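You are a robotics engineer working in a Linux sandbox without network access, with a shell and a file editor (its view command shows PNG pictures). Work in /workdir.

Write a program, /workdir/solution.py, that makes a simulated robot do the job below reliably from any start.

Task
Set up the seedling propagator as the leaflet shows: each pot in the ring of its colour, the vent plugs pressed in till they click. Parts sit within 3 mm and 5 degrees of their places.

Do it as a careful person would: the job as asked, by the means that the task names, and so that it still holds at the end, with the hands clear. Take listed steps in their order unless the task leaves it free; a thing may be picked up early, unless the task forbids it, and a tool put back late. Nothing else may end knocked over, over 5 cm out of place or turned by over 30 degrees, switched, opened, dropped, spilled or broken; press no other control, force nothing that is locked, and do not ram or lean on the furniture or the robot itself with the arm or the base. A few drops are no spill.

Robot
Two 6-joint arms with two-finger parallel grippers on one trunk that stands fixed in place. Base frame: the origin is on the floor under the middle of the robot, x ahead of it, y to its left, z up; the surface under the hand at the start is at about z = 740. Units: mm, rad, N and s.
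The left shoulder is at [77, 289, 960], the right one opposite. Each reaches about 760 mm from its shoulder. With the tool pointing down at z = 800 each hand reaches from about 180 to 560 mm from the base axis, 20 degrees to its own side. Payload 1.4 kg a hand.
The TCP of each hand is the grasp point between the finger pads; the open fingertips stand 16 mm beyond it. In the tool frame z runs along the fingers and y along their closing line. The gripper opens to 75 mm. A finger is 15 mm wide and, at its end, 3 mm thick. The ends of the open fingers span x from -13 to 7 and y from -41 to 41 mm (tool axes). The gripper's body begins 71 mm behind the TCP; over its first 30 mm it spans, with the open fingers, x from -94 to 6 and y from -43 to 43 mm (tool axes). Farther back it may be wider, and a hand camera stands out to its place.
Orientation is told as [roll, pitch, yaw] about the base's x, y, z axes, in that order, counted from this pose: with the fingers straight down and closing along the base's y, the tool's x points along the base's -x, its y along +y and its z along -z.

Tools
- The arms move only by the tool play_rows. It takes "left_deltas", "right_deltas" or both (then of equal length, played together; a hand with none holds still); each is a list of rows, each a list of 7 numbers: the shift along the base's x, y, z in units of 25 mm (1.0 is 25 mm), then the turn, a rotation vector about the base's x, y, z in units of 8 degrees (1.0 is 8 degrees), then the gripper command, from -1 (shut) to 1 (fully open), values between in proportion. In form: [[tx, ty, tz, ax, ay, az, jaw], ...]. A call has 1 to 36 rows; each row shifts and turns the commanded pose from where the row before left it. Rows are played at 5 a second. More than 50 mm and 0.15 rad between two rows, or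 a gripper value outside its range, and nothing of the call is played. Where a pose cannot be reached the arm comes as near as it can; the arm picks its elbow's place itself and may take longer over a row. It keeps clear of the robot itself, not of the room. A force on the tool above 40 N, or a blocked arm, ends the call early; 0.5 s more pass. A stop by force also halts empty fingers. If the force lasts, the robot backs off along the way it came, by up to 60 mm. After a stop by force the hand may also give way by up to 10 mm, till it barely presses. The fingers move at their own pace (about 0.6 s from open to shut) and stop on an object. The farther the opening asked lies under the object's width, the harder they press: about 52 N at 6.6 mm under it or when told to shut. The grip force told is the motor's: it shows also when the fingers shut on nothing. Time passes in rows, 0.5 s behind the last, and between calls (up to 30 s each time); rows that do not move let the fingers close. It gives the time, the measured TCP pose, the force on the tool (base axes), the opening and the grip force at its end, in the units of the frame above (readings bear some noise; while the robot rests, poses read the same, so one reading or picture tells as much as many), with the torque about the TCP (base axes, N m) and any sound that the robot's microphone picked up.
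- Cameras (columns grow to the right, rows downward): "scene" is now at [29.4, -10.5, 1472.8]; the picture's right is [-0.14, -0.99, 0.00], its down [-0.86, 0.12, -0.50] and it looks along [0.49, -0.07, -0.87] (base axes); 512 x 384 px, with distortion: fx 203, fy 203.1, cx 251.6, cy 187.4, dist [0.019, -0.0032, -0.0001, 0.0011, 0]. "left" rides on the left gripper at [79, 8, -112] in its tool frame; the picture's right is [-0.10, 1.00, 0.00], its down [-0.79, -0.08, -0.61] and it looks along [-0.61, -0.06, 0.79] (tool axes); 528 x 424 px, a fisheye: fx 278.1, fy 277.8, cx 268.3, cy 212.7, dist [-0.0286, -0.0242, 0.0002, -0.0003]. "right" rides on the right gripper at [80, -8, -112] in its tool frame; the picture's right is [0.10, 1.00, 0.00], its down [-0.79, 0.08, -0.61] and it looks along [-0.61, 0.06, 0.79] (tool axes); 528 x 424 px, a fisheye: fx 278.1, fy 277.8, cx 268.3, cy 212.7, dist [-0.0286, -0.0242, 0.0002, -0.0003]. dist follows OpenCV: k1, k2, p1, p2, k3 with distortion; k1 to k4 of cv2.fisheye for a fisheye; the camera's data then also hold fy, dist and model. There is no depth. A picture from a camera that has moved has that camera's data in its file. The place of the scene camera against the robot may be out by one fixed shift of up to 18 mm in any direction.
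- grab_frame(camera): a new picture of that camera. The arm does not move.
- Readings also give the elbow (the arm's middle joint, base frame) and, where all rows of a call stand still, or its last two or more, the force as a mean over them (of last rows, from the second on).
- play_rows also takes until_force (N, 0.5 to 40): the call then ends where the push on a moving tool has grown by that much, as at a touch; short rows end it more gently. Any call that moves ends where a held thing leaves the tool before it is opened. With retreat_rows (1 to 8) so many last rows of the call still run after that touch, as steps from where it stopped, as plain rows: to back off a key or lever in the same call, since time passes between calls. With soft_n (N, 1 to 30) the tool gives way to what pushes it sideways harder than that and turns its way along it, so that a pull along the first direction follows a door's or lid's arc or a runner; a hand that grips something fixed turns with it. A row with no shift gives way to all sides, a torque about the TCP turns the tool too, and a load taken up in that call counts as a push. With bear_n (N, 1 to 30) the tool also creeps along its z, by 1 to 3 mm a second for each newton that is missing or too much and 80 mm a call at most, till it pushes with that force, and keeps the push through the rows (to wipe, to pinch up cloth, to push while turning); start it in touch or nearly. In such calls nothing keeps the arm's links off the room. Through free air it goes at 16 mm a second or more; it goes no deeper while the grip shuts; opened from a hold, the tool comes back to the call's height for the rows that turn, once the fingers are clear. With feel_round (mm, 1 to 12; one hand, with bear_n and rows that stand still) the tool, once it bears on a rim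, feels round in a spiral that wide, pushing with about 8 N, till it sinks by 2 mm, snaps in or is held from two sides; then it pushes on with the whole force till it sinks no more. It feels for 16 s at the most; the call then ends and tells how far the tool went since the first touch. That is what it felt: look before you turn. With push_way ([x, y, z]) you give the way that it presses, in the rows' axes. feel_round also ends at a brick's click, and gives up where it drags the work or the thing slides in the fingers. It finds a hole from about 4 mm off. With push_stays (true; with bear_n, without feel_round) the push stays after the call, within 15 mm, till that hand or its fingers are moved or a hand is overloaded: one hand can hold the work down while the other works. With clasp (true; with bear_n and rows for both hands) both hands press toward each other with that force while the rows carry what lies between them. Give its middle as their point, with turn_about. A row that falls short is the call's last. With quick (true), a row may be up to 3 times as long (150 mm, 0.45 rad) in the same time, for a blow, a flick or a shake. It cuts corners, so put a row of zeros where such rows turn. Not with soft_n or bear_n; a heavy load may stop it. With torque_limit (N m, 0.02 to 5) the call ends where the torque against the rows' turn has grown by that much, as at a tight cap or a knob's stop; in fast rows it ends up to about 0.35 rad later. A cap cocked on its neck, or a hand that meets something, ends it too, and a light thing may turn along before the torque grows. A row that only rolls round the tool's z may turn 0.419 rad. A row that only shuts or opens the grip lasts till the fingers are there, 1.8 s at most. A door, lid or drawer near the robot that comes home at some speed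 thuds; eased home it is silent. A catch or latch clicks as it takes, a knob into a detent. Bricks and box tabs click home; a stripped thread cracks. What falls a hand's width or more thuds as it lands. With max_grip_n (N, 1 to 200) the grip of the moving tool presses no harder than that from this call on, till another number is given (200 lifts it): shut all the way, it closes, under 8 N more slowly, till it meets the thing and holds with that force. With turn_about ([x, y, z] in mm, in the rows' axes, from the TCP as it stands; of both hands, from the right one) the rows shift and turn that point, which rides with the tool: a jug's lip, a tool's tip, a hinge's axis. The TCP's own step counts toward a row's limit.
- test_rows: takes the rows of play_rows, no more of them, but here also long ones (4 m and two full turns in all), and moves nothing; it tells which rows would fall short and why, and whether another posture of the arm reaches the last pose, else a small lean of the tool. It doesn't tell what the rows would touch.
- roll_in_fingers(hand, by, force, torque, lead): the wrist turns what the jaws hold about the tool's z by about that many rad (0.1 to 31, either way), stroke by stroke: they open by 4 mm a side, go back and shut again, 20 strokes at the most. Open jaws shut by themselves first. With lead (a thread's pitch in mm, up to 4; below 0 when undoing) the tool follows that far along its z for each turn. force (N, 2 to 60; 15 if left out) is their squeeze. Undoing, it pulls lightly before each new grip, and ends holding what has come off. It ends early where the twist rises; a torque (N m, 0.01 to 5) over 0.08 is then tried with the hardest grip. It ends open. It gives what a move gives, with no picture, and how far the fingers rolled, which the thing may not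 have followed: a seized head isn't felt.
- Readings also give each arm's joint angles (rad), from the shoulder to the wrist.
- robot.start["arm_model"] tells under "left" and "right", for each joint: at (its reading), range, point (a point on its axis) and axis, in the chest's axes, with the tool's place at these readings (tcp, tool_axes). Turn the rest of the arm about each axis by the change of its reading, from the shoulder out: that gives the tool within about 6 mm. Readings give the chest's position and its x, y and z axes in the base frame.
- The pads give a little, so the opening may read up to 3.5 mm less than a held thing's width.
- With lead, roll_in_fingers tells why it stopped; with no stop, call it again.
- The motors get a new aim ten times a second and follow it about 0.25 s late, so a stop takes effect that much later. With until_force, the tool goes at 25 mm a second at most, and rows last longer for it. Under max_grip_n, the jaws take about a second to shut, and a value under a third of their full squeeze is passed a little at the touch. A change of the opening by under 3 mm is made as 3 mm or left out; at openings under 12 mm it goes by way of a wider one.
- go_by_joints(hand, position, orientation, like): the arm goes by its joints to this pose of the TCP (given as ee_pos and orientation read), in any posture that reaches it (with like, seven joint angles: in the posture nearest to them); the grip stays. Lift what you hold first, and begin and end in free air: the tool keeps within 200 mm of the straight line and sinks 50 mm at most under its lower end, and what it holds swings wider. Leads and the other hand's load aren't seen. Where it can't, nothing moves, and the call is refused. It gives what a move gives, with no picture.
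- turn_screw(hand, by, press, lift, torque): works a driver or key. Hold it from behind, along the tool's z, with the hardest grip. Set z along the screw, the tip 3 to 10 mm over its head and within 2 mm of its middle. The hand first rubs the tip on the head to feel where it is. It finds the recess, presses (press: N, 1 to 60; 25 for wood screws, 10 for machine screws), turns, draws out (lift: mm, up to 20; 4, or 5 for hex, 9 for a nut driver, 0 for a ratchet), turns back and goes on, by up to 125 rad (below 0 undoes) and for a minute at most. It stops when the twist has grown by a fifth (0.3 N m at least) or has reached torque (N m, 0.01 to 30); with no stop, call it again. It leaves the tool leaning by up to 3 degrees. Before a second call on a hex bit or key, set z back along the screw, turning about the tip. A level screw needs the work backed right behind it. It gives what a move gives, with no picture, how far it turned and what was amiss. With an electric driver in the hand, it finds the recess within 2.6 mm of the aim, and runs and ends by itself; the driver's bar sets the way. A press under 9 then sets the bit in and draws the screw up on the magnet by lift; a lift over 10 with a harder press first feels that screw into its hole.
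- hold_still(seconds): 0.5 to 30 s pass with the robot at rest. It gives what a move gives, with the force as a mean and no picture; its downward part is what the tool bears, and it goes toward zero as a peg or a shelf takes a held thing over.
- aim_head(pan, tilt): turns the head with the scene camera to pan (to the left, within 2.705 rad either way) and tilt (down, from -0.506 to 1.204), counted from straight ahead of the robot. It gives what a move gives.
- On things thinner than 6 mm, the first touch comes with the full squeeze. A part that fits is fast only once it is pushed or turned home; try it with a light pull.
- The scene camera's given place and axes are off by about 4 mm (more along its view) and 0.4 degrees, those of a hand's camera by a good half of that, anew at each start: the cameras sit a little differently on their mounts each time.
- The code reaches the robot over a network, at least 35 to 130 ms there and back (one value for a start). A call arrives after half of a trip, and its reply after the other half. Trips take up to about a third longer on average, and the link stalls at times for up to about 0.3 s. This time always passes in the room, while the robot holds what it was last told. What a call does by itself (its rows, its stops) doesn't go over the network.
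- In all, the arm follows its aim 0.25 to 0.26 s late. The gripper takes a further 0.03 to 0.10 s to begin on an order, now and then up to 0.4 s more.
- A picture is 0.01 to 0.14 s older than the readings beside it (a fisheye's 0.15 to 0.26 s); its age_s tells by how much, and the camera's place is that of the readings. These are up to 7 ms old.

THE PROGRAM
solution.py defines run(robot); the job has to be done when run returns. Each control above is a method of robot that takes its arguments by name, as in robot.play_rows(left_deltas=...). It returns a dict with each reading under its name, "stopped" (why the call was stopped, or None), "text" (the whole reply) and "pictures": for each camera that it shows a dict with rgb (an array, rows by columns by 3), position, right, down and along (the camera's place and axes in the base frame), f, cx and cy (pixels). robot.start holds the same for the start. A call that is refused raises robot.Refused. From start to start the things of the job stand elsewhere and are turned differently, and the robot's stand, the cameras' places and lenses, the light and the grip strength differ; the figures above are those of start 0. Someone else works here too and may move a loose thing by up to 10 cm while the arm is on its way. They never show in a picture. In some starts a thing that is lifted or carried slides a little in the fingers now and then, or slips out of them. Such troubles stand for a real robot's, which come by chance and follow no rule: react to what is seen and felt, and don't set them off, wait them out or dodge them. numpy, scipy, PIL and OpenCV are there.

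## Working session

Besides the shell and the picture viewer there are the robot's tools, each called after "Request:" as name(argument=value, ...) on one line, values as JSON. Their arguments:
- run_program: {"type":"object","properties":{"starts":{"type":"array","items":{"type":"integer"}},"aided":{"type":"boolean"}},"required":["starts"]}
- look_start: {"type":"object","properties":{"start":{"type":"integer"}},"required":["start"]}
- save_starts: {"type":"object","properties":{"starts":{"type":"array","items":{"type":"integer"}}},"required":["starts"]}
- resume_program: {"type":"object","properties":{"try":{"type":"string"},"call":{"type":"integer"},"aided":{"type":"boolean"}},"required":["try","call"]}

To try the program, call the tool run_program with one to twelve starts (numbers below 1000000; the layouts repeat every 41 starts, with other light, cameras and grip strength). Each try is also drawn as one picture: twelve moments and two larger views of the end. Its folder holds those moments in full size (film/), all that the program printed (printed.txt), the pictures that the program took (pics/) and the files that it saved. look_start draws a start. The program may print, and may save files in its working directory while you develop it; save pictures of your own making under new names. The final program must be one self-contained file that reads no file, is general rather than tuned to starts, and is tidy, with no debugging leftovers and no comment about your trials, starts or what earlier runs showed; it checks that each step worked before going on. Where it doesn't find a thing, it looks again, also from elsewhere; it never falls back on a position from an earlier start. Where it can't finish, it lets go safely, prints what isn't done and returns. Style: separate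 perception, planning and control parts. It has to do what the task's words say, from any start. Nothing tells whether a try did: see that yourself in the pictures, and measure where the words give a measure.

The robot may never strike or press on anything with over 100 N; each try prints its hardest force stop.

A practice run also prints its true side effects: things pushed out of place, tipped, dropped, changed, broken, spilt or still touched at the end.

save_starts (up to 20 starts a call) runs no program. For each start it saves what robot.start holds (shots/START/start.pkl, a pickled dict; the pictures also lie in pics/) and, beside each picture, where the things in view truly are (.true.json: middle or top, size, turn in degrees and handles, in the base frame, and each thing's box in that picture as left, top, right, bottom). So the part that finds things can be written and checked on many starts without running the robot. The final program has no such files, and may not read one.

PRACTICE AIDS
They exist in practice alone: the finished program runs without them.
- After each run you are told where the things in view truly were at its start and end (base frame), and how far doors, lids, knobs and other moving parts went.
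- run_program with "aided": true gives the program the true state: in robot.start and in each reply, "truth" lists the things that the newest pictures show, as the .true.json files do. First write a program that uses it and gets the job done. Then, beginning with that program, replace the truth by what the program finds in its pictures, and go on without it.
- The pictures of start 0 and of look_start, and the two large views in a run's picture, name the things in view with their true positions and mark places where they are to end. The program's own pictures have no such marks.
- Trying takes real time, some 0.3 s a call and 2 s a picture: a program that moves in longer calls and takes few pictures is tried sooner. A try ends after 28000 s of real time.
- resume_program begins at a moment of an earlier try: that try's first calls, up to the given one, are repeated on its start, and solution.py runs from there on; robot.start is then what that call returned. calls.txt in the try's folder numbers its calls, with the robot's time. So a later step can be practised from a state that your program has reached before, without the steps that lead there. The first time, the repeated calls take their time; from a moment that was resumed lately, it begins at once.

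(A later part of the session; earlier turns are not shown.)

```bash
cd /workdir && cat src/a_geometry.py src/b_models.py
```

```text
"""Sets up the seedling propagator: rack, gauge tube, float, four pots, dome and two vent plugs.

The file has four parts: models (geometry of the parts and of the arms), perception (finding the parts and fitting
their outlines to the pictures), planning (grasps, free places and paths) and control (moves and the job's steps).
Units are mm and rad. A pose is a 4 x 4 matrix.
"""
import collections
import contextlib
import functools
import itertools

import cv2
import numpy as np
from scipy import ndimage
from scipy.spatial import ConvexHull
from scipy.spatial.transform import Rotation

TABLE = 740.0
DEG = np.pi / 180
UP = np.array([0.0, 0.0, 1.0])
FINGERS_DOWN = np.diag([-1.0, 1.0, -1.0])
PAD_MIDDLE = np.array([1.0, 0.0, 8.0])

# The kit's measures that say where the parts go.
TRAY_FLOOR, LEDGE, RIM, PLATE, TUBE_FLOOR, ROOF, STUB = 4.0, 26.0, 34.0, 22.0, 4.0, 78.4, 6.0
RINGS = {"yellow": (56, 27), "white": (56, -27), "blue": (-56, 27), "orange": (-56, -27)}
VENTS = (55.2, -55.2)
LEAFLET_HALF, LEAFLET_HEIGHT, LEAFLET_LEAN = 210.0, 265.0, 27 * DEG
# The front edge of the deck on which the arms stand.
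DECK_FRONT, DECK_TOP = 161.0, 860.0

COLOURS = ["green", "blue", "yellow", "orange", "coral", "red", "pale", "white", "light", "dark"]


# ======================================================================================================================
# Models
# ======================================================================================================================

def turn(vector):
    return cv2.Rodrigues(np.asarray(vector, float))[0]


def turn_vector(matrix):
    return Rotation.from_matrix(matrix).as_rotvec()


def turn_between(start, end):
    """The shortest turn, as a vector, that takes one unit vector to another."""
    axis = np.cross(start, end)
    return unit(axis) * np.arctan2(length(axis), start @ end)


def about_x(angle):
    return turn([angle, 0, 0])


def about_y(angle):
    return turn([0, angle, 0])


def about_z(angle):
    return turn([0, 0, angle])


def make_pose(position=(0, 0, 0), axes=None):
    pose = np.eye(4)
    pose[:3, 3] = position
    if axes is not None:
        pose[:3, :3] = axes
    return pose


def inverse(pose):
    return make_pose(-pose[:3, :3].T @ pose[:3, 3], pose[:3, :3].T)


def carry(pose, points):
    """Points, given in a pose's frame, in its parent's frame. One point may be given with many poses."""
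    return np.asarray(points, float) @ np.swapaxes(pose[..., :3, :3], -1, -2) + pose[..., :3, 3]


def shifted(pose, shift):
    return make_pose(pose[:3, 3] + shift, pose[:3, :3])


def nudged(pose, step):
    """The pose after a shift (step[:3]) and a turn about its own origin (step[3:]), both in its parent's axes."""
    return make_pose(pose[:3, 3] + step[:3], turn(step[3:]) @ pose[:3, :3])


def step_between(start, end):
    return np.r_[end[:3, 3] - start[:3, 3], turn_vector(end[:3, :3] @ start[:3, :3].T)]


def heading(pose):
    return np.arctan2(pose[1, 0], pose[0, 0])


def lean(pose):
    return np.arccos(np.clip(pose[2, 2], -1, 1))


def length(vector):
    return np.linalg.norm(vector, axis=-1)


def unit(vector):
    return vector / np.maximum(length(vector), 1e-9)[..., None]


def ramp(value, start, end):
    return np.clip((value - start) / (end - start), 0, 1)


def circle(radius, z, centre=(0, 0), count=40):
    angle = np.arange(count) * 2 * np.pi / count
    return np.c_[centre[0] + radius * np.cos(angle), centre[1] + radius * np.sin(angle), np.full(count, float(z))]


def rectangle(half_x, half_y, z):
    return np.array([[half_x, half_y, z], [-half_x, half_y, z], [-half_x, -half_y, z], [half_x, -half_y, z]], float)


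def along_line(corners, eye, spacing):
    """Points on a closed line at even steps of the angle of sight, with the line's direction at each."""
    sides = np.roll(corners, -1, 0) - corners
    sight = corners + sides / 2 - eye
    ends = np.r_[0, np.cumsum(length(np.cross(sides, unit(sight))) / length(sight) + 1e-9)]
    count = int(np.clip(ends[-1] / spacing, 8, 160))
    marks = (np.arange(count) + 0.5) * ends[-1] / count
    side = np.searchsorted(ends, marks) - 1
    part = (marks - ends[side]) / (ends[side + 1] - ends[side])
    return corners[side] + sides[side] * part[:, None], unit(sides[side])


class Solid:
    """A convex piece of a part. Its outline is looked for in pictures if it has a colour."""

    def __init__(self, vertices, colour=None, clear=False):
        self.vertices = np.asarray(vertices, float)
        self.colour, self.clear = colour, clear
        self.planes = np.unique(ConvexHull(self.vertices).equations.round(5), axis=0)
        self.centre = (self.vertices.min(0) + self.vertices.max(0)) / 2
        self.radius = length(self.vertices - self.centre).max()

    def distance(self, points):
        """About the distance of points from the solid, below zero inside it."""
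        return (points @ self.planes[:, :3].T + self.planes[:, 3]).max(-1)

    def blocks(self, eye, points, grown):
        """Which of the sight lines from the eye to the points pass through the solid, grown by a margin."""
        sight = points - eye
        near = length(np.cross(unit(sight), self.centre - eye)) < self.radius + 2 * abs(grown)
        if near.any():
            height = self.planes[:, :3] @ eye + self.planes[:, 3] - grown
            rate = sight[near] @ self.planes[:, :3].T
            crossing = -height / np.where(np.abs(rate) < 1e-9, 1e-9, rate)
            enter = np.where(rate <= -1e-9, crossing, 0).max(1)
            leave = np.where(rate > -1e-9, crossing, 1).min(1)
            near[near] = enter < leave
        return near

    def outline(self, eye):
        """The vertices on the solid's silhouette, in order."""
        along = unit(self.centre - eye)
        side = unit(np.cross(along, [0.31, 0.95, 0.04]))
        sight = self.vertices - eye
        flat = sight @ np.array([side, np.cross(along, side)]).T / np.maximum(sight @ along, 1)[:, None]
        return self.vertices[cv2.convexHull(flat.astype(np.float32), returnPoints=False).ravel()]


def box(xs, ys, zs, colour=None, clear=False):
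    return Solid(list(itertools.product(xs, ys, zs)), colour, clear)


def lathe(profile, colour=None, count=40):
    """A convex solid of revolution, from (radius, height) pairs."""
    return Solid(np.vstack([circle(radius, z, count=count) for radius, z in profile]), colour)


class Mark:
    """A closed level line on a part that shows as an edge, with a colour on its inner or its outer side.

    With only = 1 (or -1) it is used just where its outward normal points toward (or away from) the eye. A fine mark
    is used just from within some distance.
    """

    def __init__(self, corners, colour, inside, only=0, within=np.inf):
        self.corners, self.colour, self.inside, self.only, self.within = corners, colour, inside, only, within

    def shows_from(self, eye):
        return eye[2] > self.corners[0, 2] + 5 and length(eye - self.corners.mean(0)) < self.within


class Grip:
    """A way to hold a part: where, along which line and how hard the fingers close, and how low their tips go."""

    def __init__(self, place, azimuth, width, low, top, squeeze=200, cost=0.0):
        self.place, self.azimuth, self.width, self.low, self.top = place, azimuth, width, low, top
        self.squeeze, self.cost, self.depth = squeeze, cost, top - low

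    def opening(self, gap):
        return min(round(self.width + gap), 75)

    def tool(self, tilt):
        """The tool's pose in the part's frame, leaning by the tilt about the closing line."""
        axes = about_z(self.azimuth - np.pi / 2) @ about_y(-tilt) @ FINGERS_DOWN
        height = self.low + 7 * (np.cos(tilt) + abs(np.sin(tilt)))
        return make_pose(np.r_[self.place, height] - axes @ PAD_MIDDLE, axes)


class Kind:
    """The shape of a part. Its frame has the origin in the middle of its foot, x along its length and z up."""

    def __init__(self, name, solids, marks=(), grips=(), is_round=False, bulk=None, veil=None, snaps=False):
        self.name, self.solids, self.marks, self.grips, self.is_round = name, solids, marks, grips, is_round
        self.bulk, self.veil, self.snaps = bulk or solids, veil, snaps
        self.vertices = np.vstack([solid.vertices for solid in solids])
        self.hull = box(*np.c_[self.vertices.min(0), self.vertices.max(0)])
        self.half, self.height = self.vertices[:, :2].max(0), self.vertices[:, 2].max()
        self.turns = np.array([make_pose(axes=about_z(a * DEG)) for a in range(0, 360, 15 if is_round else 180)])

    def sole(self, margin):
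        """Points all over the part's footprint, widened by a margin."""
        xs, ys = (np.linspace(-half, half, int(half / 9) + 2) for half in self.half + margin)
        return np.array(list(itertools.product(xs, ys, [0])))

    def edges(self, eye, spacing):
        """The edge points that the part does not hide itself: places, directions, outward ways and colours."""
        found = []
        for solid in (solid for solid in self.solids if solid.colour):
            points, ways = along_line(solid.outline(eye), eye, spacing)
            outward = unit(np.cross(ways, points - eye))
            outward *= np.sign(((points - solid.centre) * outward).sum(1))[:, None]
            beside, keep = points + 0.8 * outward, np.ones(len(points), bool)
            for other in (other for other in self.solids if other is not solid):
                if other.colour == solid.colour:
                    keep &= ~other.blocks(eye, eye + 3 * (beside - eye), 0)
                elif not other.clear and not solid.clear:
                    keep &= ~other.blocks(eye, beside, 0)
            found.append((points[keep], ways[keep], outward[keep], np.full(keep.sum(), COLOURS.index(solid.colour))))
        for mark in (mark for mark in self.marks if mark.shows_from(eye)):
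            points, ways = along_line(mark.corners, eye, spacing)
            outward = np.cross(ways, UP)
            keep = mark.only * (unit(eye - points) * outward).sum(1) >= 0.08 * abs(mark.only)
            for other in (other for other in self.solids if not other.clear):
                keep &= ~other.blocks(eye, points + 3.5 * unit(eye - points), 0.3)
            outward = outward if mark.inside else -outward
            found.append((points[keep], ways[keep], outward[keep], np.full(keep.sum(), COLOURS.index(mark.colour))))
        return [np.concatenate(column) for column in zip(*found)]


def bevelled_box(half_x, half_y, low, high, bevel, colour, clear=False):
    rings = [rectangle(half_x - dx, half_y - dy, z) for z in (low, high - bevel) for dx, dy in ((bevel, 0), (0, bevel))]
    return Solid(np.vstack([*rings, rectangle(half_x - bevel, half_y - bevel, high)]), colour, clear)


def make_tray():
    solids = [bevelled_box(101, 66, 0, RIM, 1.6, "green", clear=True), box((-100, 100), (-65, 65), (0, TRAY_FLOOR - 1))]
    grips = []
    for side in (1, -1):
        for inner_x, inner_y, top in ((97.8, 63, RIM - 0.3), (91, 55.8, LEDGE)):
            solids += [box((side * inner_x, side * 100), (-65, 65), (0, top)),
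                       box((-100, 100), (side * inner_y, side * 65), (0, top))]
        grips += [Grip((side * 96, 0), 0, 10, 12, RIM), Grip((0, side * 61), np.pi / 2, 10, 12, RIM)]
    steps = [(97.8, 63, RIM, False), (97.8, 63, LEDGE, True), (91, 55.8, LEDGE, False), (91, 55.8, TRAY_FLOOR, True)]
    marks = [Mark(rectangle(x, y, z), "light", inside, -1, 300) for x, y, z, inside in steps]
    return Kind("tray", solids, marks, grips, bulk=solids[1:])


def make_rack():
    """The rack is held by a tab or, where those are out of reach, by the edge of its plate beside a hole."""
    solids, grips = [box((-89.6, 89.6), (-54.55, 54.55), (PLATE - 1, PLATE), "pale")], []
    for side in (1, -1):
        solids += [box((-3.5, 3.5), (side * 26, side * 52), (PLATE, 44))]
        solids += [box((x - 4, x + 4), (side * 46, side * 53), (0, PLATE - 1)) for x in (-84, 84)]
        grips += [Grip((0, side * 39), 0, 7, 28, 44), Grip((0, side * 39), np.pi / 2, 26, 28, 44)]
    marks = [Mark(circle(11.75, PLATE), "light", False, 1)]
    for colour, (x, y) in RINGS.items():
        marks += [Mark(circle(24.5, PLATE + 0.2, (x, y)), colour, True),
                  Mark(circle(19.25, PLATE + 0.2, (x, y)), colour, False, 1)]
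        grips += [Grip((np.sign(x) * 81, y), 0, 16, 12, PLATE, cost=6),
                  Grip((x, np.sign(y) * 49), np.pi / 2, 10, 12, PLATE, cost=6)]
    return Kind("rack", solids, marks, grips)


def make_dome():
    shell = Solid(np.vstack([rectangle(95.1, 59.6, 0), rectangle(95.1, 59.6, 10.5), rectangle(87.4, 52.8, ROOF + 0.6)]),
                  "pale", clear=True)
    marks = [Mark(rectangle(95.1, 59.6, 10.5), "light", True, -1), Mark(rectangle(93.8, 59.1, 10.5), "light", False, 1)]
    for x in VENTS:
        marks += [Mark(circle(14, ROOF, (x, 0)), "green", True), Mark(circle(9.55, ROOF, (x, 0)), "green", False)]
    return Kind("dome", [shell, bevelled_box(6.5, 23.55, ROOF + 0.6, 100, 1.2, "green")], marks,
                [Grip((0, 0), 0, 13, 84, 100), Grip((0, 0), np.pi / 2, 47, 84, 100)], veil=shell)


def make_pot(colour):
    shade = "pale" if colour == "white" else colour
    solids = [lathe([(15.4, 0), (19.1, 33.6)], shade), lathe([(21, 33.6), (21, 43.3)], shade),
              lathe([(3, 43.3), (15, 56), (12, 68)], count=10)]
    marks = [Mark(circle(18.9, 43.3), "light", False, 1, 260)]
    return Kind(colour + " pot", solids, marks, [Grip((0, 0), 0, 42, 31, 45, 25)], True)


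def make_tube():
    solids = [lathe([(9.6, 0), (10.88, 1.2), (10.88, 43.7), (10.55, 44)], "dark")]
    return Kind("tube", solids, [Mark(circle(7.3, 42.5), "dark", True, -1)], [Grip((0, 0), 0, 22, 30, 44, 30)], True)


def make_float():
    solids = [lathe([(6.4, 0), (6.77, 0.6), (6.77, 30.1), (3.1, 31.1)], "coral"), lathe([(3.1, 31), (3.1, 50)], "coral"),
              lathe([(3.1, 49.5), (5.83, 51.8), (5.83, 65.3), (5.1, 66)], "coral")]
    return Kind("float", solids, [], [Grip((0, 0), 0, 12, 52, 66, 30)], True)


def make_plug():
    solids = [lathe([(13.8, STUB - 0.3), (13.8, 18.5), (12.3, 20)], "red"), lathe([(9, 0), (9, STUB)], count=12)]
    marks = [Mark(circle(9.6, 20), "dark", True, within=210), Mark(circle(7.9, 20), "dark", False, within=210)]
    return Kind("plug", solids, marks, [Grip((0, 0), 0, 28, 10, 20)], True, snaps=True)


def make_deck():
    return Kind("deck", [box((-100, DECK_FRONT), (-455, 455), (DECK_TOP - 20, DECK_TOP))])


class OpenFingers:
    """The outline of the open fingers, as the hand's own camera sees it."""
    name, solids, is_round = "fingers", (), False
    OUTLINE = np.array([[-46.9, 1.95, -32.8], [-7.05, 0, 13.9], [7.9, 0, 14.1], [6.6, 3.04, 12], [6.1, 7.72, -12.1],
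                        [7.3, 22.65, -51.3]])

    def __init__(self, opening):
        self.outlines = [(self.OUTLINE + [0, opening / 2, 0]) * [1, side, 1] for side in (1, -1)]

    def edges(self, eye, spacing):
        found = []
        for outline, k in itertools.product(self.outlines, (0, 3, 4)):
            points = np.linspace(outline[k], outline[k + 1], 32)[3:-3]
            ways = np.tile(unit(outline[k + 1] - outline[k]), (len(points), 1))
            outward = unit(np.cross(ways, points - eye))
            outward *= np.sign(outward[:, 1] * outline[0, 1])[:, None] * (1 if k else -1)
            found.append((points, ways, outward, np.full(len(points), COLOURS.index("dark"))))
        return [np.concatenate(column) for column in zip(*found)]


# Level cuts through a finger: z, the ends in x, and the thickness.
FINGER_CUTS = np.array([[15, -7, 8, 3], [-12, -29, 7, 8], [-51, -62, 7, 23], [-70, -80, 7, 24]], float)


@functools.lru_cache(maxsize=None)
def hand_kind(opening):
    """The fingers and the gripper's body in the tool's frame."""
    solids = [box((-94, 8), (-60, 60), (-101, -68))]
    for side, cuts in itertools.product((1, -1), (FINGER_CUTS[:2], FINGER_CUTS[1:])):
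        solids.append(Solid([(x, side * (opening / 2 + y), z) for z, *xs, thick in cuts for x in xs for y in (0, thick)]))
    return Kind("hand", solids)


@functools.lru_cache(maxsize=None)
def hand_points(opening):
    """Points on the fingers, and on the body, the wrist and the camera with some room around, in the tool's frame."""
    points = []
    for z in (15, 11, 6, 0, -8, -18, -30, -45, -60):
        back, front, thick = (np.interp(-z, -FINGER_CUTS[:, 0], FINGER_CUTS[:, k]) for k in (1, 2, 3))
        points += [(x, side * (opening / 2 + y), z) for x in np.linspace(back, front, 3) for y in (0, thick)
                   for side in (1, -1)]
    points += itertools.product(np.linspace(-100, 12, 5), np.linspace(-60, 60, 6), [-66])
    points += itertools.product([-100, 12], np.linspace(-60, 60, 6), [-105])
    points += itertools.product([5], [-30, 0, 30], [-140, -180, -220, -260])
    points += [(87 + x, y, z - 122) for x, z, _ in circle(25, 0, count=8) for y in (-28, 0, 28)]
    return np.array(points, float)


class Arm:
    """The kinematics of one arm."""
    LIMITS = np.array([[-2.583, 3.019], [-1.536, 2.059], [0.35, 3.054], [-1.536, 1.536], [0.035, 3.107], [-2.059, 2.059]])
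    STIFFNESS = 1000 * np.array([80.0, 80, 80, 10, 10, 10])
    SHOULDER, UPPER, FORE, WRIST, TOOL = 20, 264, np.array([245, 0, 60]), 74, np.array([44, 0, 166.3])
    FLANGE = np.array([[0, 0, 1], [0, 1, 0], [-1, 0, 0]], float)

    def __init__(self, side):
        self.side, self.sign = side, 1 if side == "left" else -1
        self.base = np.array([60.0, 300 * self.sign, 960])

    def chain(self, joints):
        """The tool's pose, and the twist that each joint gives it (velocity at the origin, then the axis)."""
        ways = np.array([[0, 0, -self.sign], [0, 1, 0], [0, 1, 0], [0, 1, 0], [0, 0, self.sign], [-self.sign, 0, 0]])
        links = [[self.SHOULDER, 0, 0], [0, 0, self.UPPER], self.FORE, [self.WRIST, 0, 0], [0, 0, 0],
                 self.FLANGE @ self.TOOL]
        point, axes, points, lines = self.base, np.eye(3), [], []
        for angle, way, link in zip(joints - np.array([0, 0, 1, 0, 1, 0]) * np.pi / 2, ways, links):
            points.append(point)
            lines.append(axes @ way)
            axes = axes @ turn(angle * way)
            point = point + axes @ link
        return make_pose(point, axes @ self.FLANGE), np.c_[np.cross(points, lines), lines].T

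    def forward(self, joints):
        return self.chain(joints)[0]

    def jacobian(self, joints, point):
        """How a point that rides with the tool shifts, and how the tool turns, with each joint."""
        twists = self.chain(joints)[1]
        return np.vstack([twists[:3] + np.cross(twists[3:].T, point).T, twists[3:]])

    def inverse(self, poses):
        """The joints for one or many poses of the tool; the arm is stretched where a pose is out of reach."""
        axes = poses[..., :3, :3]
        x, y, z = np.moveaxis(poses[..., :3, 3] - axes @ self.TOOL - self.base, -1, 0)
        yaw = np.arctan2(y, x)
        cos, sin, flange = np.cos(yaw)[..., None], np.sin(yaw)[..., None], axes @ self.FLANGE.T
        ahead, aside = cos * flange[..., 0, :] + sin * flange[..., 1, :], cos * flange[..., 1, :] - sin * flange[..., 0, :]
        pitch = np.arctan2(-flange[..., 2, 0], ahead[..., 0])
        out, up = np.hypot(x, y) - self.SHOULDER - self.WRIST * np.cos(pitch), z + self.WRIST * np.sin(pitch)
        fore = length(self.FORE)
        bend = np.arccos(np.clip((out ** 2 + up ** 2 - self.UPPER ** 2 - fore ** 2) / (2 * self.UPPER * fore), -1, 0.989))
        shoulder = np.arctan2(out, up) - np.arctan2(fore * np.sin(bend), self.UPPER + fore * np.cos(bend))
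        elbow = bend + np.arctan2(self.FORE[2], self.FORE[0])
        return np.stack([-self.sign * yaw, shoulder, elbow, pitch - shoulder - elbow + np.pi / 2,
                         np.pi / 2 + self.sign * np.arcsin(np.clip(aside[..., 0], -1, 1)),
                         -self.sign * np.arctan2(-aside[..., 2], aside[..., 1])], -1)

    def margin(self, joints):
        """How far the joints are from the nearest limit; the stretched arm counts as one."""
        return np.minimum(joints - self.LIMITS[:, 0], self.LIMITS[:, 1] - joints).min(-1)

    def within(self, joints):
        return np.clip(joints, self.LIMITS[:, 0] + 0.04, self.LIMITS[:, 1] - 0.04)
```

```bash
cd /workdir && sed -n 1,330p src/c_percep.py
```

```text
# ======================================================================================================================
# Perception
# ======================================================================================================================

WOOD_CHROMA = np.array([0.13, -0.17])
# For the first six COLOURS, seen from the wood's chroma: hue (degrees), its half width, least and full strength.
HUES = [(192, 27, 0.14, 0.36), (135, 25, 0.27, 0.45), (277, 20, 0.12, 0.35), (326, 24, 0.10, 0.30),
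        (339, 17, 0.20, 0.50), (4, 15, 0.18, 0.45)]
# Through the dome only these colours show, as a faint tint.
VEILED = [COLOURS.index(colour) for colour in ("blue", "yellow", "orange", "coral")]
TINTS = np.array([[np.cos(hue * DEG), np.sin(hue * DEG)] for hue, *_ in HUES]) / 0.14


def spread(level=0.0, upright=0.0, tilt=0.0, yaw=0.0):
    """Standard deviations of a pose: in x and y, in z, and (in degrees) about x and y and about z."""
    return np.array([level, level, upright, tilt * DEG, tilt * DEG, yaw * DEG])


# How a part may lie off in the fingers (in the tool's axes) when they have just closed, and how it may slide there.
IN_HAND = np.array([0.8, 0.5, 0.8, 0.6 * DEG, 1.5 * DEG, 0.6 * DEG])
SLIDING = np.array([0.7, 0.1, 0.7, 0.2 * DEG, 1.2 * DEG, 0.2 * DEG])


class View:
    """A picture of a hand's fisheye camera, with one map for each colour that the parts have."""

    def __init__(self, picture, camera):
        self.rgb = picture["rgb"].astype(np.float32)
        self.size = np.array(self.rgb.shape[1::-1])
        self.focal = np.array([picture["f"], picture["fy"]])
        self.middle = np.array([picture["cx"], picture["cy"]])
        self.dist = np.r_[1, picture["dist"]]
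        self.chroma, light = self._against_wood(camera)
        self.maps = self._colour_maps(self.chroma, light)

    def pixels(self, local):
        """The pixels of points given in the camera's own frame."""
        radius = np.hypot(local[..., 0], local[..., 1]) + 1e-9
        angle = np.minimum(np.arctan2(radius, local[..., 2]), 1.4)
        bent = angle * np.polyval(self.dist[::-1], angle ** 2)
        return local[..., :2] * (bent / radius)[..., None] * self.focal + self.middle

    def shows(self, pixels):
        return ((pixels > 4) & (pixels < self.size - 5)).all(-1) & (length(pixels - self.middle) < 0.93 * self.focal[0])

    @staticmethod
    def sample(image, pixels):
        """An image's values at a two-dimensional array of pixels."""
        return cv2.remap(image, pixels.astype(np.float32), None, cv2.INTER_LINEAR, borderMode=cv2.BORDER_REPLICATE)

    def lookup(self, pixels, colours, veiled):
        """How much of its own colour each pixel has."""
        column, row = np.moveaxis(np.clip(np.rint(pixels), 0, self.size - 1).astype(int), -1, 0)
        values = self.maps[row, column, colours]
        if veiled.any():
            values = np.where(veiled, (self.chroma[row, column] * TINTS[colours * veiled]).sum(-1), values)
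        return values

    def _against_wood(self, camera):
        """Chroma and brightness, counted from those of the table's wood to be rid of the camera's colour cast."""
        logs = np.log(cv2.GaussianBlur(self.rgb, (0, 0), 0.7) + 12)
        chroma, light = logs[..., [0, 2]] - logs[..., 1:2], logs.mean(-1)
        table = np.moveaxis(np.mgrid[200:760:8, -560:480:8, TABLE:TABLE + 1], 0, -1)[:, :, 0]
        spots = self.pixels(carry(inverse(camera), table))
        tones, lights = (self.sample(image, spots)[self.shows(spots)] for image in (chroma, light))
        wood, level = WOOD_CHROMA, np.median(light)
        for reach in (0.15, 0.1, 0.07):
            alike = (length(tones - wood) < reach) & (lights > 4.1)
            if alike.sum() > 20:
                wood, level = np.median(tones[alike], 0), np.median(lights[alike])
        return chroma - wood.astype(np.float32), light - np.float32(level)

    @staticmethod
    def _colour_maps(away, light):
        hue, strength = np.arctan2(away[..., 1], away[..., 0]) / np.float32(DEG), length(away)
        maps = [ramp(strength, low, high) * ramp(np.abs((hue - middle + 180) % 360 - 180), width + 6, width - 6)
                for middle, width, low, high in HUES]
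        neutral = ramp(away @ np.float32([-0.6, 0.8]), 0.03, 0.15) * ramp(length(away + WOOD_CHROMA), 0.28, 0.16)
        pale = neutral * ramp(light, -0.75, -0.45)
        return np.stack([*maps, pale, 0.6 * pale + light, light / 0.6, -light / 0.6], -1).astype(np.float32)


class HeadView(View):
    """A picture of the head's camera, which has an ordinary lens."""

    def pixels(self, local):
        flat = np.clip(local[..., :2] / np.maximum(local[..., 2:], 1), -1.7, 1.7)
        return flat * np.polyval(self.dist[2::-1], (flat ** 2).sum(-1))[..., None] * self.focal + self.middle

    def shows(self, pixels):
        return ((pixels > 1) & (pixels < self.size - 2)).all(-1)


def camera_pose(picture):
    axes = np.array([picture["right"], picture["down"], picture["along"]], float).T
    return make_pose(picture["position"], turn(turn_vector(axes)))


def find_leaflets(picture):
    """The poses of the leaflets' feet, from the paper's lower and side edges in a picture of the head's camera."""
    camera = camera_pose(picture)
    view = HeadView(picture, camera)
    paper = cv2.GaussianBlur(np.clip(view.maps[..., COLOURS.index("white")], 0, 1), (0, 0), 0.6)
    probes = []
    for inset in (7, -12):
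        edge = [(inset, y) for y in np.linspace(-195, 195, 14)]
        edge += [(up, side * (LEAFLET_HALF - inset)) for up in np.linspace(20, 140, 7) for side in (1, -1)]
        probes += [(up * np.sin(LEAFLET_LEAN), y, up * np.cos(LEAFLET_LEAN)) for up, y in edge]
    feet = np.moveaxis(np.mgrid[500:960:6, -700:900:8, TABLE:TABLE + 1], 0, -1).reshape(-1, 1, 3)
    yaws, scores = np.arange(-20, 21, 2) * DEG, []
    for yaw in yaws:
        values = view.sample(paper, view.pixels(carry(inverse(camera), feet + probes @ about_z(yaw).T)))
        inside, outside = np.split(values, 2, axis=1)
        scores.append((inside - outside).mean(1))
    best, found = np.max(scores, 0), []
    while best.max() > 0.42:
        k = np.argmax(best)
        found.append(make_pose(feet[k, 0], about_z(yaws[np.argmax(np.array(scores)[:, k])])))
        print('leaflet', found[-1][:2, 3], best[k])  # dbg
        best[np.abs(feet[:, 0, 1] - feet[k, 0, 1]) < 2 * LEAFLET_HALF] = 0
    return found


class Frame:
    """A pose relative to a parent frame, or to the base if it has none."""

    def __init__(self, parent=None, pose=np.eye(4)):
        self.parent, self.pose = parent, pose

    @property
    def world(self):
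        return self.parent.world @ self.pose if self.parent else self.pose

    def lineage(self):
        return [self] + (self.parent.lineage() if self.parent else [])

    @property
    def root(self):
        return self.lineage()[-1]

    def move_by(self, step):
        self.pose = nudged(self.pose, step)

    def twists(self):
        """The twist in the base frame that each of the six numbers of a step gives."""
        axes = self.parent.world[:3, :3] if self.parent else np.eye(3)
        return np.block([[axes, np.cross(self.world[:3, 3], axes.T).T], [np.zeros((3, 3)), axes]])


class Thing(Frame):
    def __init__(self, kind, parent=None, pose=np.eye(4)):
        super().__init__(parent, pose)
        self.kind = kind

    @property
    def middle(self):
        return carry(self.world, self.kind.hull.centre)

    def spread(self, level, upright=0.0, tilt=0.0, yaw=0.0):
        """Standard deviations for this thing's pose. How a round thing is turned does not matter."""
        return spread(level, upright, tilt, 0 if self.kind.is_round and lean(self.world) < 1 else yaw)


class Posture(Frame):
    """The tool's pose as the joints' readings give it, with offsets for the sag that the motors do not see."""

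    def __init__(self, arm, parent):
        super().__init__(parent)
        self.arm, self.joints, self.offsets = arm, np.zeros(6), np.zeros(6)

    def read(self, joints):
        self.joints = joints
        self.pose, self._twists = self.arm.chain(joints + self.offsets)

    def move_by(self, step):
        self.offsets = self.offsets + step
        self.read(self.joints)

    def twists(self):
        return self._twists


class Belief:
    """The frames whose poses are estimated, with the covariance of their errors (a Kalman filter's state)."""

    def __init__(self):
        self.frames, self.covariance = [], np.zeros((0, 0))

    def slot(self, frame):
        return slice(6 * self.frames.index(frame), 6 * self.frames.index(frame) + 6)

    def reset(self, frame, deviations, keep=0.0):
        """Forgets the frame's error, or all but a part of it, and gives it these deviations anew."""
        if frame not in self.frames:
            self.frames.append(frame)
            self.covariance = np.pad(self.covariance, (0, 6))
        self.covariance[self.slot(frame)] *= keep
        self.covariance[:, self.slot(frame)] *= keep
        self.loosen(frame, np.maximum(deviations, spread(0.02, 0.02, 0.005, 0.005)) * np.sqrt(1 - keep ** 2))

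    def loosen(self, frame, deviations, pivot=None):
        """Adds doubt to a frame's pose; it turns about its origin or about a pivot, given in its parent's frame."""
        steps = np.diag(deviations)
        if pivot is not None:
            steps[:3] += np.cross(steps[3:].T, frame.pose[:3, 3] - pivot).T
        self.covariance[self.slot(frame), self.slot(frame)] += steps @ steps.T

    def slopes(self, frame, points, ways):
        """How points that ride on a frame shift along the given ways, for a step of each estimated frame."""
        wrenches, slopes = np.c_[ways, np.cross(points, ways)], np.zeros((len(points), len(self.covariance)))
        for link in (link for link in frame.lineage() if link in self.frames):
            slopes[:, self.slot(link)] = wrenches @ link.twists()
        return slopes

    def pin(self, frame, deviation):
        """Takes in that the frame's origin is where it is thought to be, within this deviation."""
        slopes = self.slopes(frame, np.tile(frame.world[:3, 3], (3, 1)), np.eye(3))
        shared = slopes @ self.covariance
        self.covariance -= shared.T @ np.linalg.solve(shared @ slopes.T + deviation ** 2 * np.eye(3), shared)


class Track:
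    """What one picture shows of one thing: how many edge points, which part of all, and how well they match."""

    def __init__(self, thing):
        self.thing, self.count, self.seen, self.match, self.fill = thing, 0, 0.0, 0.0, 0.0

    def choose_edges(self, view, camera, screens):
        """Picks the thing's edge points that the screens do not hide; gives their number."""
        own, eye = self.thing.world, camera[:3, 3]
        edges = self.thing.kind.edges(carry(inverse(own), eye), 0.011)
        world = carry(own, edges[0])
        keep, veiled = view.shows(view.pixels(carry(inverse(camera), world))), np.zeros(len(world), bool)
        world += 2.5 * unit(eye - world)
        for other in screens:
            back = inverse(other.world)
            start, ends = carry(back, eye), carry(back, world)
            if other is not self.thing and keep.any() and other.kind.hull.blocks(start, ends, 2).any():
                for solid in (solid for solid in other.kind.solids if not solid.clear):
                    keep &= ~solid.blocks(start, ends, 1.0)
                if other.kind.veil:
                    veiled |= other.kind.veil.blocks(start, ends, 0)
        keep &= ~veiled | np.isin(edges[3], VEILED)
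        self.points, self.ways, self.outward, self.colours, self.veiled = (array[keep] for array in (*edges, veiled))
        self.count, self.seen = int(keep.sum()), (keep & ~veiled).sum() / max(len(keep), 1)
        return self.count

    @property
    def good(self):
        return self.count >= 10 and self.match >= 0.42

    @property
    def convincing(self):
        return self.match >= 0.6 and self.in_view > 0.5

    @property
    def absent(self):
        return self.in_view > 0.7 and self.match < 0.3

    @property
    def quality(self):
        return self.match * ramp(self.fill, 0.15, 0.6)

    @property
    def evidence(self):
        return self.count * (self.match - 0.35)

    @property
    def in_view(self):
        return np.sqrt(ramp(self.count, 8, 24 if self.thing.kind.is_round else 150) * ramp(self.seen, 0.1, 0.8))


class Fit:
    """Updates a belief from one picture, by fitting the things' outlines to the edges in it."""

    def __init__(self, view, camera, belief, things, screens):
        self.view, self.camera, self.belief, self.screens = view, camera, belief, screens
        self.tracks = {thing: Track(thing) for thing in things}
        self.prior = np.linalg.inv(belief.covariance)
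        self.normal, self.drift = self.prior, np.zeros(len(self.prior))

    def run(self):
        """Fits all things, then fits again without those that the picture does not bear out."""
        tracks = self._settle(list(self.tracks.values()), (6, 4, 3, 2), search=True)
        self._settle([track for track in tracks if track.good], (2, 1.5))
        self.belief.covariance = np.linalg.inv(self.normal)
        return self.tracks

    def _settle(self, tracks, reaches, search=False):
        for k, reach in enumerate(reaches):
            if k % 2 == 0:
                tracks = [track for track in tracks if track.choose_edges(self.view, self.camera.world, self.screens) >= 10]
            for track in tracks:
                self._find_edges(track, reach, self._best_shift(track) if search and k == 0 else 0)
            for scale in (reach, reach / 2, reach / 3):
                self._improve(tracks, scale)
        return tracks

    def _draw(self, track):
        """The pixels of the edge points, and the normals there, which point away from the colour."""
        to_camera = inverse(self.camera.world) @ track.thing.world
        pixels, ahead, out = (self.view.pixels(carry(to_camera, track.points + 0.05 * way))
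                              for way in (0, track.ways, track.outward))
        normals = unit(ahead - pixels)[:, ::-1] * [1, -1]
        track.normals = normals * np.where(((out - pixels) * normals).sum(1) < 0, -1, 1)[:, None]
        track.found = pixels
        return pixels, track.normals

    def _best_shift(self, track):
        """The shift in the picture, within the belief's doubt, at which the outline meets its colours best."""
        pixels, normals = self._draw(track)
        slopes = self._misses(track)[1][::4]
        reach = min(3.5 * np.sqrt(((slopes @ self.belief.covariance) * slopes).sum(1).max()), 40)
        if reach < 3:
            return 0
        stride = max(1, len(pixels) // 90)
        pixels, normals, *colours = (array[::stride] for array in (pixels, normals, track.colours, track.veiled))
        shifts = 2.0 * np.array(list(itertools.product(range(-int(reach / 2), int(reach / 2) + 1), repeat=2)))
        spots = pixels + shifts[:, None]
        fall = self.view.lookup(spots - 2 * normals, *colours) - self.view.lookup(spots + 2 * normals, *colours)
        return shifts[np.argmax(np.clip(fall, -0.3, 0.6).mean(1) * (1 - 0.25 * (length(shifts) / reach) ** 2))]

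    def _find_edges(self, track, reach, shift):
        """Searches across each edge point for the end of its colour, then for the steepest change beside that."""
        pixels, normals = self._draw(track)
        steps = np.arange(-reach - 3, reach + 3.1, 0.5)
        lines = [(pixels + shift + k * normals[:, ::-1] * [1, -1])[:, None] + steps[:, None] * normals[:, None]
                 for k in (-1, 0, 1)]
```

```bash
cd /workdir && sed -n 331,620p src/c_percep.py
```

```text
        colour = sum(self.view.lookup(line, track.colours[:, None], track.veiled[:, None]) for line in lines) / 3
        rgb = sum(self.view.sample(self.view.rgb, line) for line in lines) / 3
        fall = -6.4 * ndimage.gaussian_filter1d(colour, 1.5, order=1, mode="nearest")
        steep = length(ndimage.gaussian_filter1d(rgb, 1.2, axis=1, order=1, mode="nearest"))
        rows = np.arange(len(pixels))
        best = np.argmax((fall * np.exp(-0.5 * (steps / reach) ** 2))[:, 6:-6], 1) + 6
        strength = ramp(fall[rows, best], 0.05, 0.3)
        for _ in range(3):
            best += np.argmax([steep[rows, best + k] for k in (-1, 0, 1)], 0) - 1
        before, peak, after = (steep[rows, best + k] for k in (-1, 0, 1))
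        offset = steps[best] + 0.25 * np.clip((before - after) / np.minimum(before - 2 * peak + after, -1e-6), -1, 1)
        track.found = pixels + shift + offset[:, None] * normals
        track.weights = strength * ramp(peak, 0.7, 2.5) * (peak >= np.maximum(before, after))
        filled = np.clip(colour[:, 1:len(steps) // 2].max(1), 0, 1)
        track.fill = np.average(filled, weights=1.001 - (track.colours == COLOURS.index("light")))

    def _misses(self, track):
        """How far each edge point lies from its edge (pixels), and how that changes with the belief's frames."""
        points = carry(track.thing.world, track.points)
        moved = carry(inverse(self.camera.world), points + np.vstack([np.zeros(3), 0.01 * np.eye(3)])[:, None])
        across = ((self.view.pixels(moved) - track.found) * track.normals).sum(-1)
        slope = (across[1:] - across[0]).T / 0.01
        return across[0], self.belief.slopes(track.thing, points, slope) - self.belief.slopes(self.camera, points, slope)

    def _improve(self, tracks, scale):
        """One robust Gauss-Newton step. The errors along one outline are alike, so many points count for less each.

        Blur makes a small part look wider or narrower than it is, so its width is not taken to tell its distance.
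        """
        self.normal, pull = self.prior.copy(), self.prior @ self.drift
        for track in tracks:
            miss, slopes = self._misses(track)
            trust = track.weights / (1 + (miss / scale) ** 2) / (max(0.45, 0.4 * scale) ** 2 * (1 + track.count / 60))
            swell = trust @ slopes / (trust.sum() + 1 / (0.6 if track.thing.kind.is_round else 0.1) ** 2)
            self.normal += (slopes - swell).T @ (trust[:, None] * slopes)
            pull += (slopes - swell).T @ (trust * miss)
            track.match = (np.minimum(2 * track.weights, 1) * ramp(np.abs(miss), 1.6, 0.8)).mean()
        step = -np.linalg.solve(self.normal, pull)
        self.drift += step
        for frame in self.belief.frames:
            frame.move_by(step[self.belief.slot(frame)])


def try_pose(shot, thing, deviations, screens):
    """Fits a stand-in for a part from a guessed pose, with the camera held fixed; gives its track."""
    belief = Belief()
    belief.reset(thing, deviations)
    return Fit(shot.view, Frame(pose=shot.camera), belief, [thing], screens).run()[thing]


class Finder:
    """Searches a stretch of the table for parts, in one picture that is laid flat at several heights."""
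    CELL, RIM = 3.0, 45

    def __init__(self, shot, area):
        self.shot, self.view = shot, shot.view
        x, y = (np.arange(a - self.RIM * self.CELL, b + self.RIM * self.CELL, self.CELL) for a, b in zip(*area))
        self.cells = np.stack(np.meshgrid(x, y, [TABLE], indexing="ij"), -1)[:, :, 0]
        self.pixels = functools.lru_cache(None)(
            lambda level: self.view.pixels(carry(inverse(shot.camera), self.cells + 6 * level * UP)).astype(np.float32))
        self.flat = functools.lru_cache(None)(self._flat)

    def _flat(self, level, colour):
        pixels = self.pixels(level)
        image = self.view.sample(np.clip(self.view.maps[..., colour], 0, 1), pixels) * self.view.shows(pixels)
        return cv2.GaussianBlur(image, (0, 0), 0.6)

    @staticmethod
    def _probes(kind, rest):
        """Points just inside and just outside the outline of a part that rests so, with their colours and signs."""
        standing = kind.is_round and lean(rest) < 1
        points, _, outward, colours = kind.edges(carry(inverse(rest), [-280 * standing, 0, 400]), 0.012)
        chosen = np.flatnonzero(colours != COLOURS.index("light"))
        chosen = chosen[::max(1, len(chosen) // 40)]
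        inside, outside = (2.5, 6) if kind.is_round else (3, 9)
        probes = np.vstack([points[chosen] - inside * outward[chosen], points[chosen] + outside * outward[chosen]])
        return carry(rest, probes), np.tile(colours[chosen], 2), np.repeat([1, -1], len(chosen)) / len(chosen)

    def guesses(self, kind, rest, count):
        """The poses at which the probes meet their colours best."""
        probes, colours, signs = self._probes(kind, rest)
        rows, columns = np.array(self.cells.shape[:2]) - 2 * self.RIM
        yaws = np.arange(0, 360, (45 if lean(rest) < 1 else 15) if kind.is_round else 8) * DEG
        scores = np.zeros((len(yaws), rows, columns), np.float32)
        for score, yaw in zip(scores, yaws):
            cells = np.rint(probes @ about_z(yaw).T / [self.CELL, self.CELL, 6]).astype(int) + [self.RIM, self.RIM, 0]
            for (i, j, level), colour, sign in zip(cells, colours, signs):
                score += np.float32(sign) * self.flat(level, colour)[i:i + rows, j:j + columns]
        best = scores.max(0)
        peaks = np.argwhere((best == ndimage.maximum_filter(best, 13)) & (best > 0.2))
        peaks = sorted(peaks, key=lambda peak: -best[tuple(peak)])[:count]
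        return [make_pose(self.cells[i + self.RIM, j + self.RIM], about_z(yaws[scores[:, i, j].argmax()]))
                for i, j in peaks]

    def find(self, kind, rest, screens, count=4):
        """Sightings of a kind of part that rests in a given way: how sure each is, and its pose."""
        eye, sightings = self.shot.camera[:3, 3], []
        for guess in self.guesses(kind, rest, count):
            deviations = spread(7, 10, 2, 0 if kind.is_round and lean(rest) < 1 else 6)
            track = try_pose(self.shot, Thing(kind, pose=guess @ rest), deviations, screens)
            foot = track.thing.pose @ inverse(rest)
            place = eye + (foot[:3, 3] - eye) * (TABLE - eye[2]) / (foot[2, 3] - eye[2])
            sightings.append((track.quality * track.in_view, make_pose(place, about_z(heading(foot))) @ rest))
        return sightings


class Eye:
    """The frames that lead from one arm's readings to its true tool and camera, each with its own kind of error."""
    PLAY = spread(1.3, 1.2, 0.22, 0.2)
    SAG = np.array([0.008, 0.01, 0.018, 0.026, 0.028, 0.04])

    def __init__(self, arm, mount, belief):
        self.arm, self.belief, self.last_joints = arm, belief, None
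        self.base = Frame()
        self.posture = Posture(arm, self.base)
        self.flange = Frame(self.posture)
        self.tool = Frame(self.flange)
        self.camera = Frame(self.tool, mount)
        self.posture.read(arm.inverse(make_pose([380, 280 * arm.sign, 900], FINGERS_DOWN)))
        for frame, deviations in ((self.base, spread(7, 5)), (self.posture, self.SAG), (self.flange, spread(7, 5)),
                                  (self.tool, self.PLAY), (self.camera, spread(2.5, 2.5, 0.2, 0.2))):
            belief.reset(frame, deviations)
        belief.pin(self.tool, 3)

    def move_to(self, joints):
        """Takes the joints' readings at a new picture; the farther they moved, the less of the old play holds."""
        moved = 0 if self.last_joints is None else np.abs(joints - self.last_joints).sum()
        keep = 0.9 * np.exp(-moved / 0.4)
        self.posture.read(joints)
        self.tool.pose, self.last_joints = nudged(np.eye(4), keep * step_between(np.eye(4), self.tool.pose)), joints
        self.belief.reset(self.tool, self.PLAY, keep)
        self.belief.loosen(self.posture, np.full(6, 0.0015 * np.sqrt(moved)))

    def joints_for(self, tools):
        """The readings at which the true tool has one or many given poses."""
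        poses = inverse(self.base.pose) @ tools @ inverse(self.flange.pose @ self.tool.pose)
        return self.arm.inverse(poses) - self.posture.offsets

    def tool_at(self, joints):
        return self.base.pose @ self.arm.forward(joints + self.posture.offsets) @ self.flange.pose @ self.tool.pose


def squeezed(thing, hold, tool):
    """The pose that a thing takes when the fingers close on it: square to their pads and midway between them."""
    own, across = thing.world, tool[:3, 1]
    line = unit(across - own[:3, 2] * (own[:3, 2] @ across)) if thing.kind.is_round else own[:3, :3] @ hold[:3, 1]
    pivot = make_pose(carry(own @ hold, PAD_MIDDLE))
    step = np.r_[across * (across @ (tool[:3, 3] - pivot[:3, 3])), turn_between(line, across)]
    return nudged(pivot, step) @ inverse(pivot) @ own


def slid(pose, angle, way):
    """The pose, in the tool's frame, of a held part that has turned between the pads and slid some way down."""
    return make_pose(PAD_MIDDLE, about_y(angle)) @ make_pose(-PAD_MIDDLE) @ pose @ make_pose(-way * UP)


class Shot:
    """A picture with the readings that belong to it."""

    def __init__(self, eye, picture, opening, held):
        self.eye, self.joints, self.opening = eye, eye.posture.joints, opening
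        self.tool, self.camera = eye.tool.world, eye.camera.world
        self.view = View(picture, self.camera)
        self.load = [(held.kind, held.pose)] if held else []

    def riders(self, tool):
        """The hand and what it holds, with the tool at a given pose."""
        return [Thing(kind, pose=tool @ pose) for kind, pose in [(hand_kind(round(self.opening)), np.eye(4)), *self.load]]


class Scene:
    """All that is known of the parts and of the hands' true poses."""
    WHOLE_TABLE = np.array([[170, -740], [850, 580]])

    def __init__(self, parts):
        self.belief, self.parts, self.deck = Belief(), parts, Thing(make_deck())
        self.lost, self.doubted = set(parts), set()

    @property
    def things(self):
        """The parts whose places are known."""
        return [part for part in self.parts if self.lost.isdisjoint(part.lineage())]

    def attach(self, thing, parent, deviations, world=None):
        """Ties a thing to the frame that now carries it (None for the table)."""
        world = thing.world if world is None else world
        thing.parent, thing.pose = parent, inverse(parent.world) @ world if parent else world
        self.belief.reset(thing, deviations)
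        self.lost.discard(thing)
        self.doubted.discard(thing)

    def screens(self, shot, subject, tool=None):
        """What may hide a subject in a shot, or would if the shot were taken with the tool at another pose."""
        standing = [thing for thing in self.things if thing is not subject and shot.eye.tool not in thing.lineage()]
        riders = shot.riders(shot.tool if tool is None else tool)
        return [self.deck, *standing, *(riders[:1] if subject.parent is shot.eye.tool else riders)]

    def would_see(self, shot, tool, thing):
        """Which part of a thing's edges a shot would show if it were taken with the tool at another pose."""
        track = Track(thing)
        track.choose_edges(shot.view, tool @ shot.eye.camera.pose, self.screens(shot, thing, tool))
        return track.seen

    def calibrate(self, shot):
        """Finds how the camera sits on the hand, from the outline of the open fingers."""
        fingers = Thing(OpenFingers(shot.opening), shot.eye.tool)
        Fit(shot.view, shot.eye.camera, self.belief, [fingers], []).run()

    def observe(self, shot):
        """Updates the poses from a shot and notes the things that it misses; gives the track of each thing."""
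        shot.eye.move_to(shot.joints)
        things = self.things
        for thing in things:
            self.belief.loosen(thing, thing.spread(0.2, yaw=0.05) * (0.4 if thing.parent else 1))
        hand = Thing(hand_kind(round(shot.opening)), shot.eye.tool)
        tracks = Fit(shot.view, shot.eye.camera, self.belief, things, [*things, hand, self.deck]).run()
        shot.tool, shot.camera = shot.eye.tool.world, shot.eye.camera.world
        self.doubted |= {thing for thing in things if tracks[thing].absent}
        self.doubted -= {thing for thing in things if tracks[thing].good and tracks[thing].in_view > 0.5}
        return tracks

    def refit(self, thing, shot, parent, poses, deviations):
        """Tries other poses for a thing, in a parent's frame, and takes one that the shot bears out much better."""
        frame, screens = Frame(pose=parent.world), self.screens(shot, thing)
        poses = [inverse(frame.pose) @ thing.world, *poses]
        tracks = [try_pose(shot, Thing(thing.kind, frame, pose), deviations, screens) for pose in poses]
        best = max(tracks, key=lambda track: track.evidence)
        better = best.good and best.evidence > 1.15 * max(tracks[0].evidence, 0) + 2
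        if better:
            self.attach(thing, parent, deviations, best.thing.world)
        return better

    def is_taken(self, kind, pose):
        """Whether a known thing already stands where this one is thought to be."""
        middle = carry(pose, kind.hull.centre)
        return any(other.kind.hull.distance(carry(inverse(other.world), middle)) < 6 for other in self.things)

    def support(self, thing, pose, shots):
        """How well all shots together bear out a small part near this pose, and the pose that they agree on."""
        guess, belief, sure, total = Thing(thing.kind, pose=pose), Belief(), 0, 0.4
        belief.reset(guess, spread(6, 0, 0, 0 if lean(pose) < 1 else 4))
        for shot in sorted(shots, key=lambda shot: length(shot.camera[:3, 3] - pose[:3, 3])):
            belief.loosen(guess, spread(1.2, 0.5))
            track = Fit(shot.view, Frame(pose=shot.camera), belief, [guess], self.screens(shot, thing)).run()[guess]
            sure, total = sure + track.quality * track.in_view ** 2, total + track.in_view ** 2
        return sure / total, make_pose([*guess.pose[:2, 3], pose[2, 3]], guess.pose[:3, :3])

    def locate(self, thing, finders):
        """Looks for a lost thing all over the finders' shots, and enters it if it is there."""
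        kind, sightings = thing.kind, []
        found = [s for finder in finders for s in finder.find(kind, np.eye(4), self.screens(finder.shot, thing))]
        for quality, pose in sorted(found, key=lambda sighting: -sighting[0]):
            is_new = all(length(pose[:2, 3] - other[:2, 3]) > 14 for _, other in sightings)
            if quality > 0.5 and is_new and not self.is_taken(kind, pose):
                sightings.append((quality, pose))
        if kind.is_round:
            sightings = [self.support(thing, pose, [finder.shot for finder in finders]) for _, pose in sightings[:7]]
        quality, pose = max(sightings, key=lambda sighting: sighting[0], default=(0, None))
        if quality > 0.5:
            if kind.name == "tray" and pose[:3, 0] @ thing.world[:3, 0] < 0:
                pose = pose @ kind.turns[1]
            self.attach(thing, None, spread(6) if kind.is_round else spread(25, yaw=4), pose)
        return quality > 0.5

    def relocate(self, thing, shots):
        """Looks for a thing around its last place; tells whether it was found."""
        area = np.clip(thing.world[:2, 3] + [[-170], [170]], *self.WHOLE_TABLE)
        self.lost.add(thing)
        found = self.locate(thing, [Finder(shot, area) for shot in shots])
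        self.lost.discard(thing)
        if found:
            self.observe(shots[-1])
        return found

    def survey(self, shots):
        """Finds the large parts first: they show how the arms sag, which sharpens the search for the small ones."""
        for large in (True, False):
            finders = [Finder(shot, self.WHOLE_TABLE) for shot in shots]
            for thing in (part for part in self.parts if part in self.lost and part.kind.is_round != large):
                if self.locate(thing, finders) and large:
                    for shot in sorted(shots, key=lambda shot: length(shot.camera[:3, 3] - thing.pose[:3, 3])):
                        self.observe(shot)
                    finders = [Finder(shot, self.WHOLE_TABLE) for shot in shots]
            for shot in shots:
                self.observe(shot)
```

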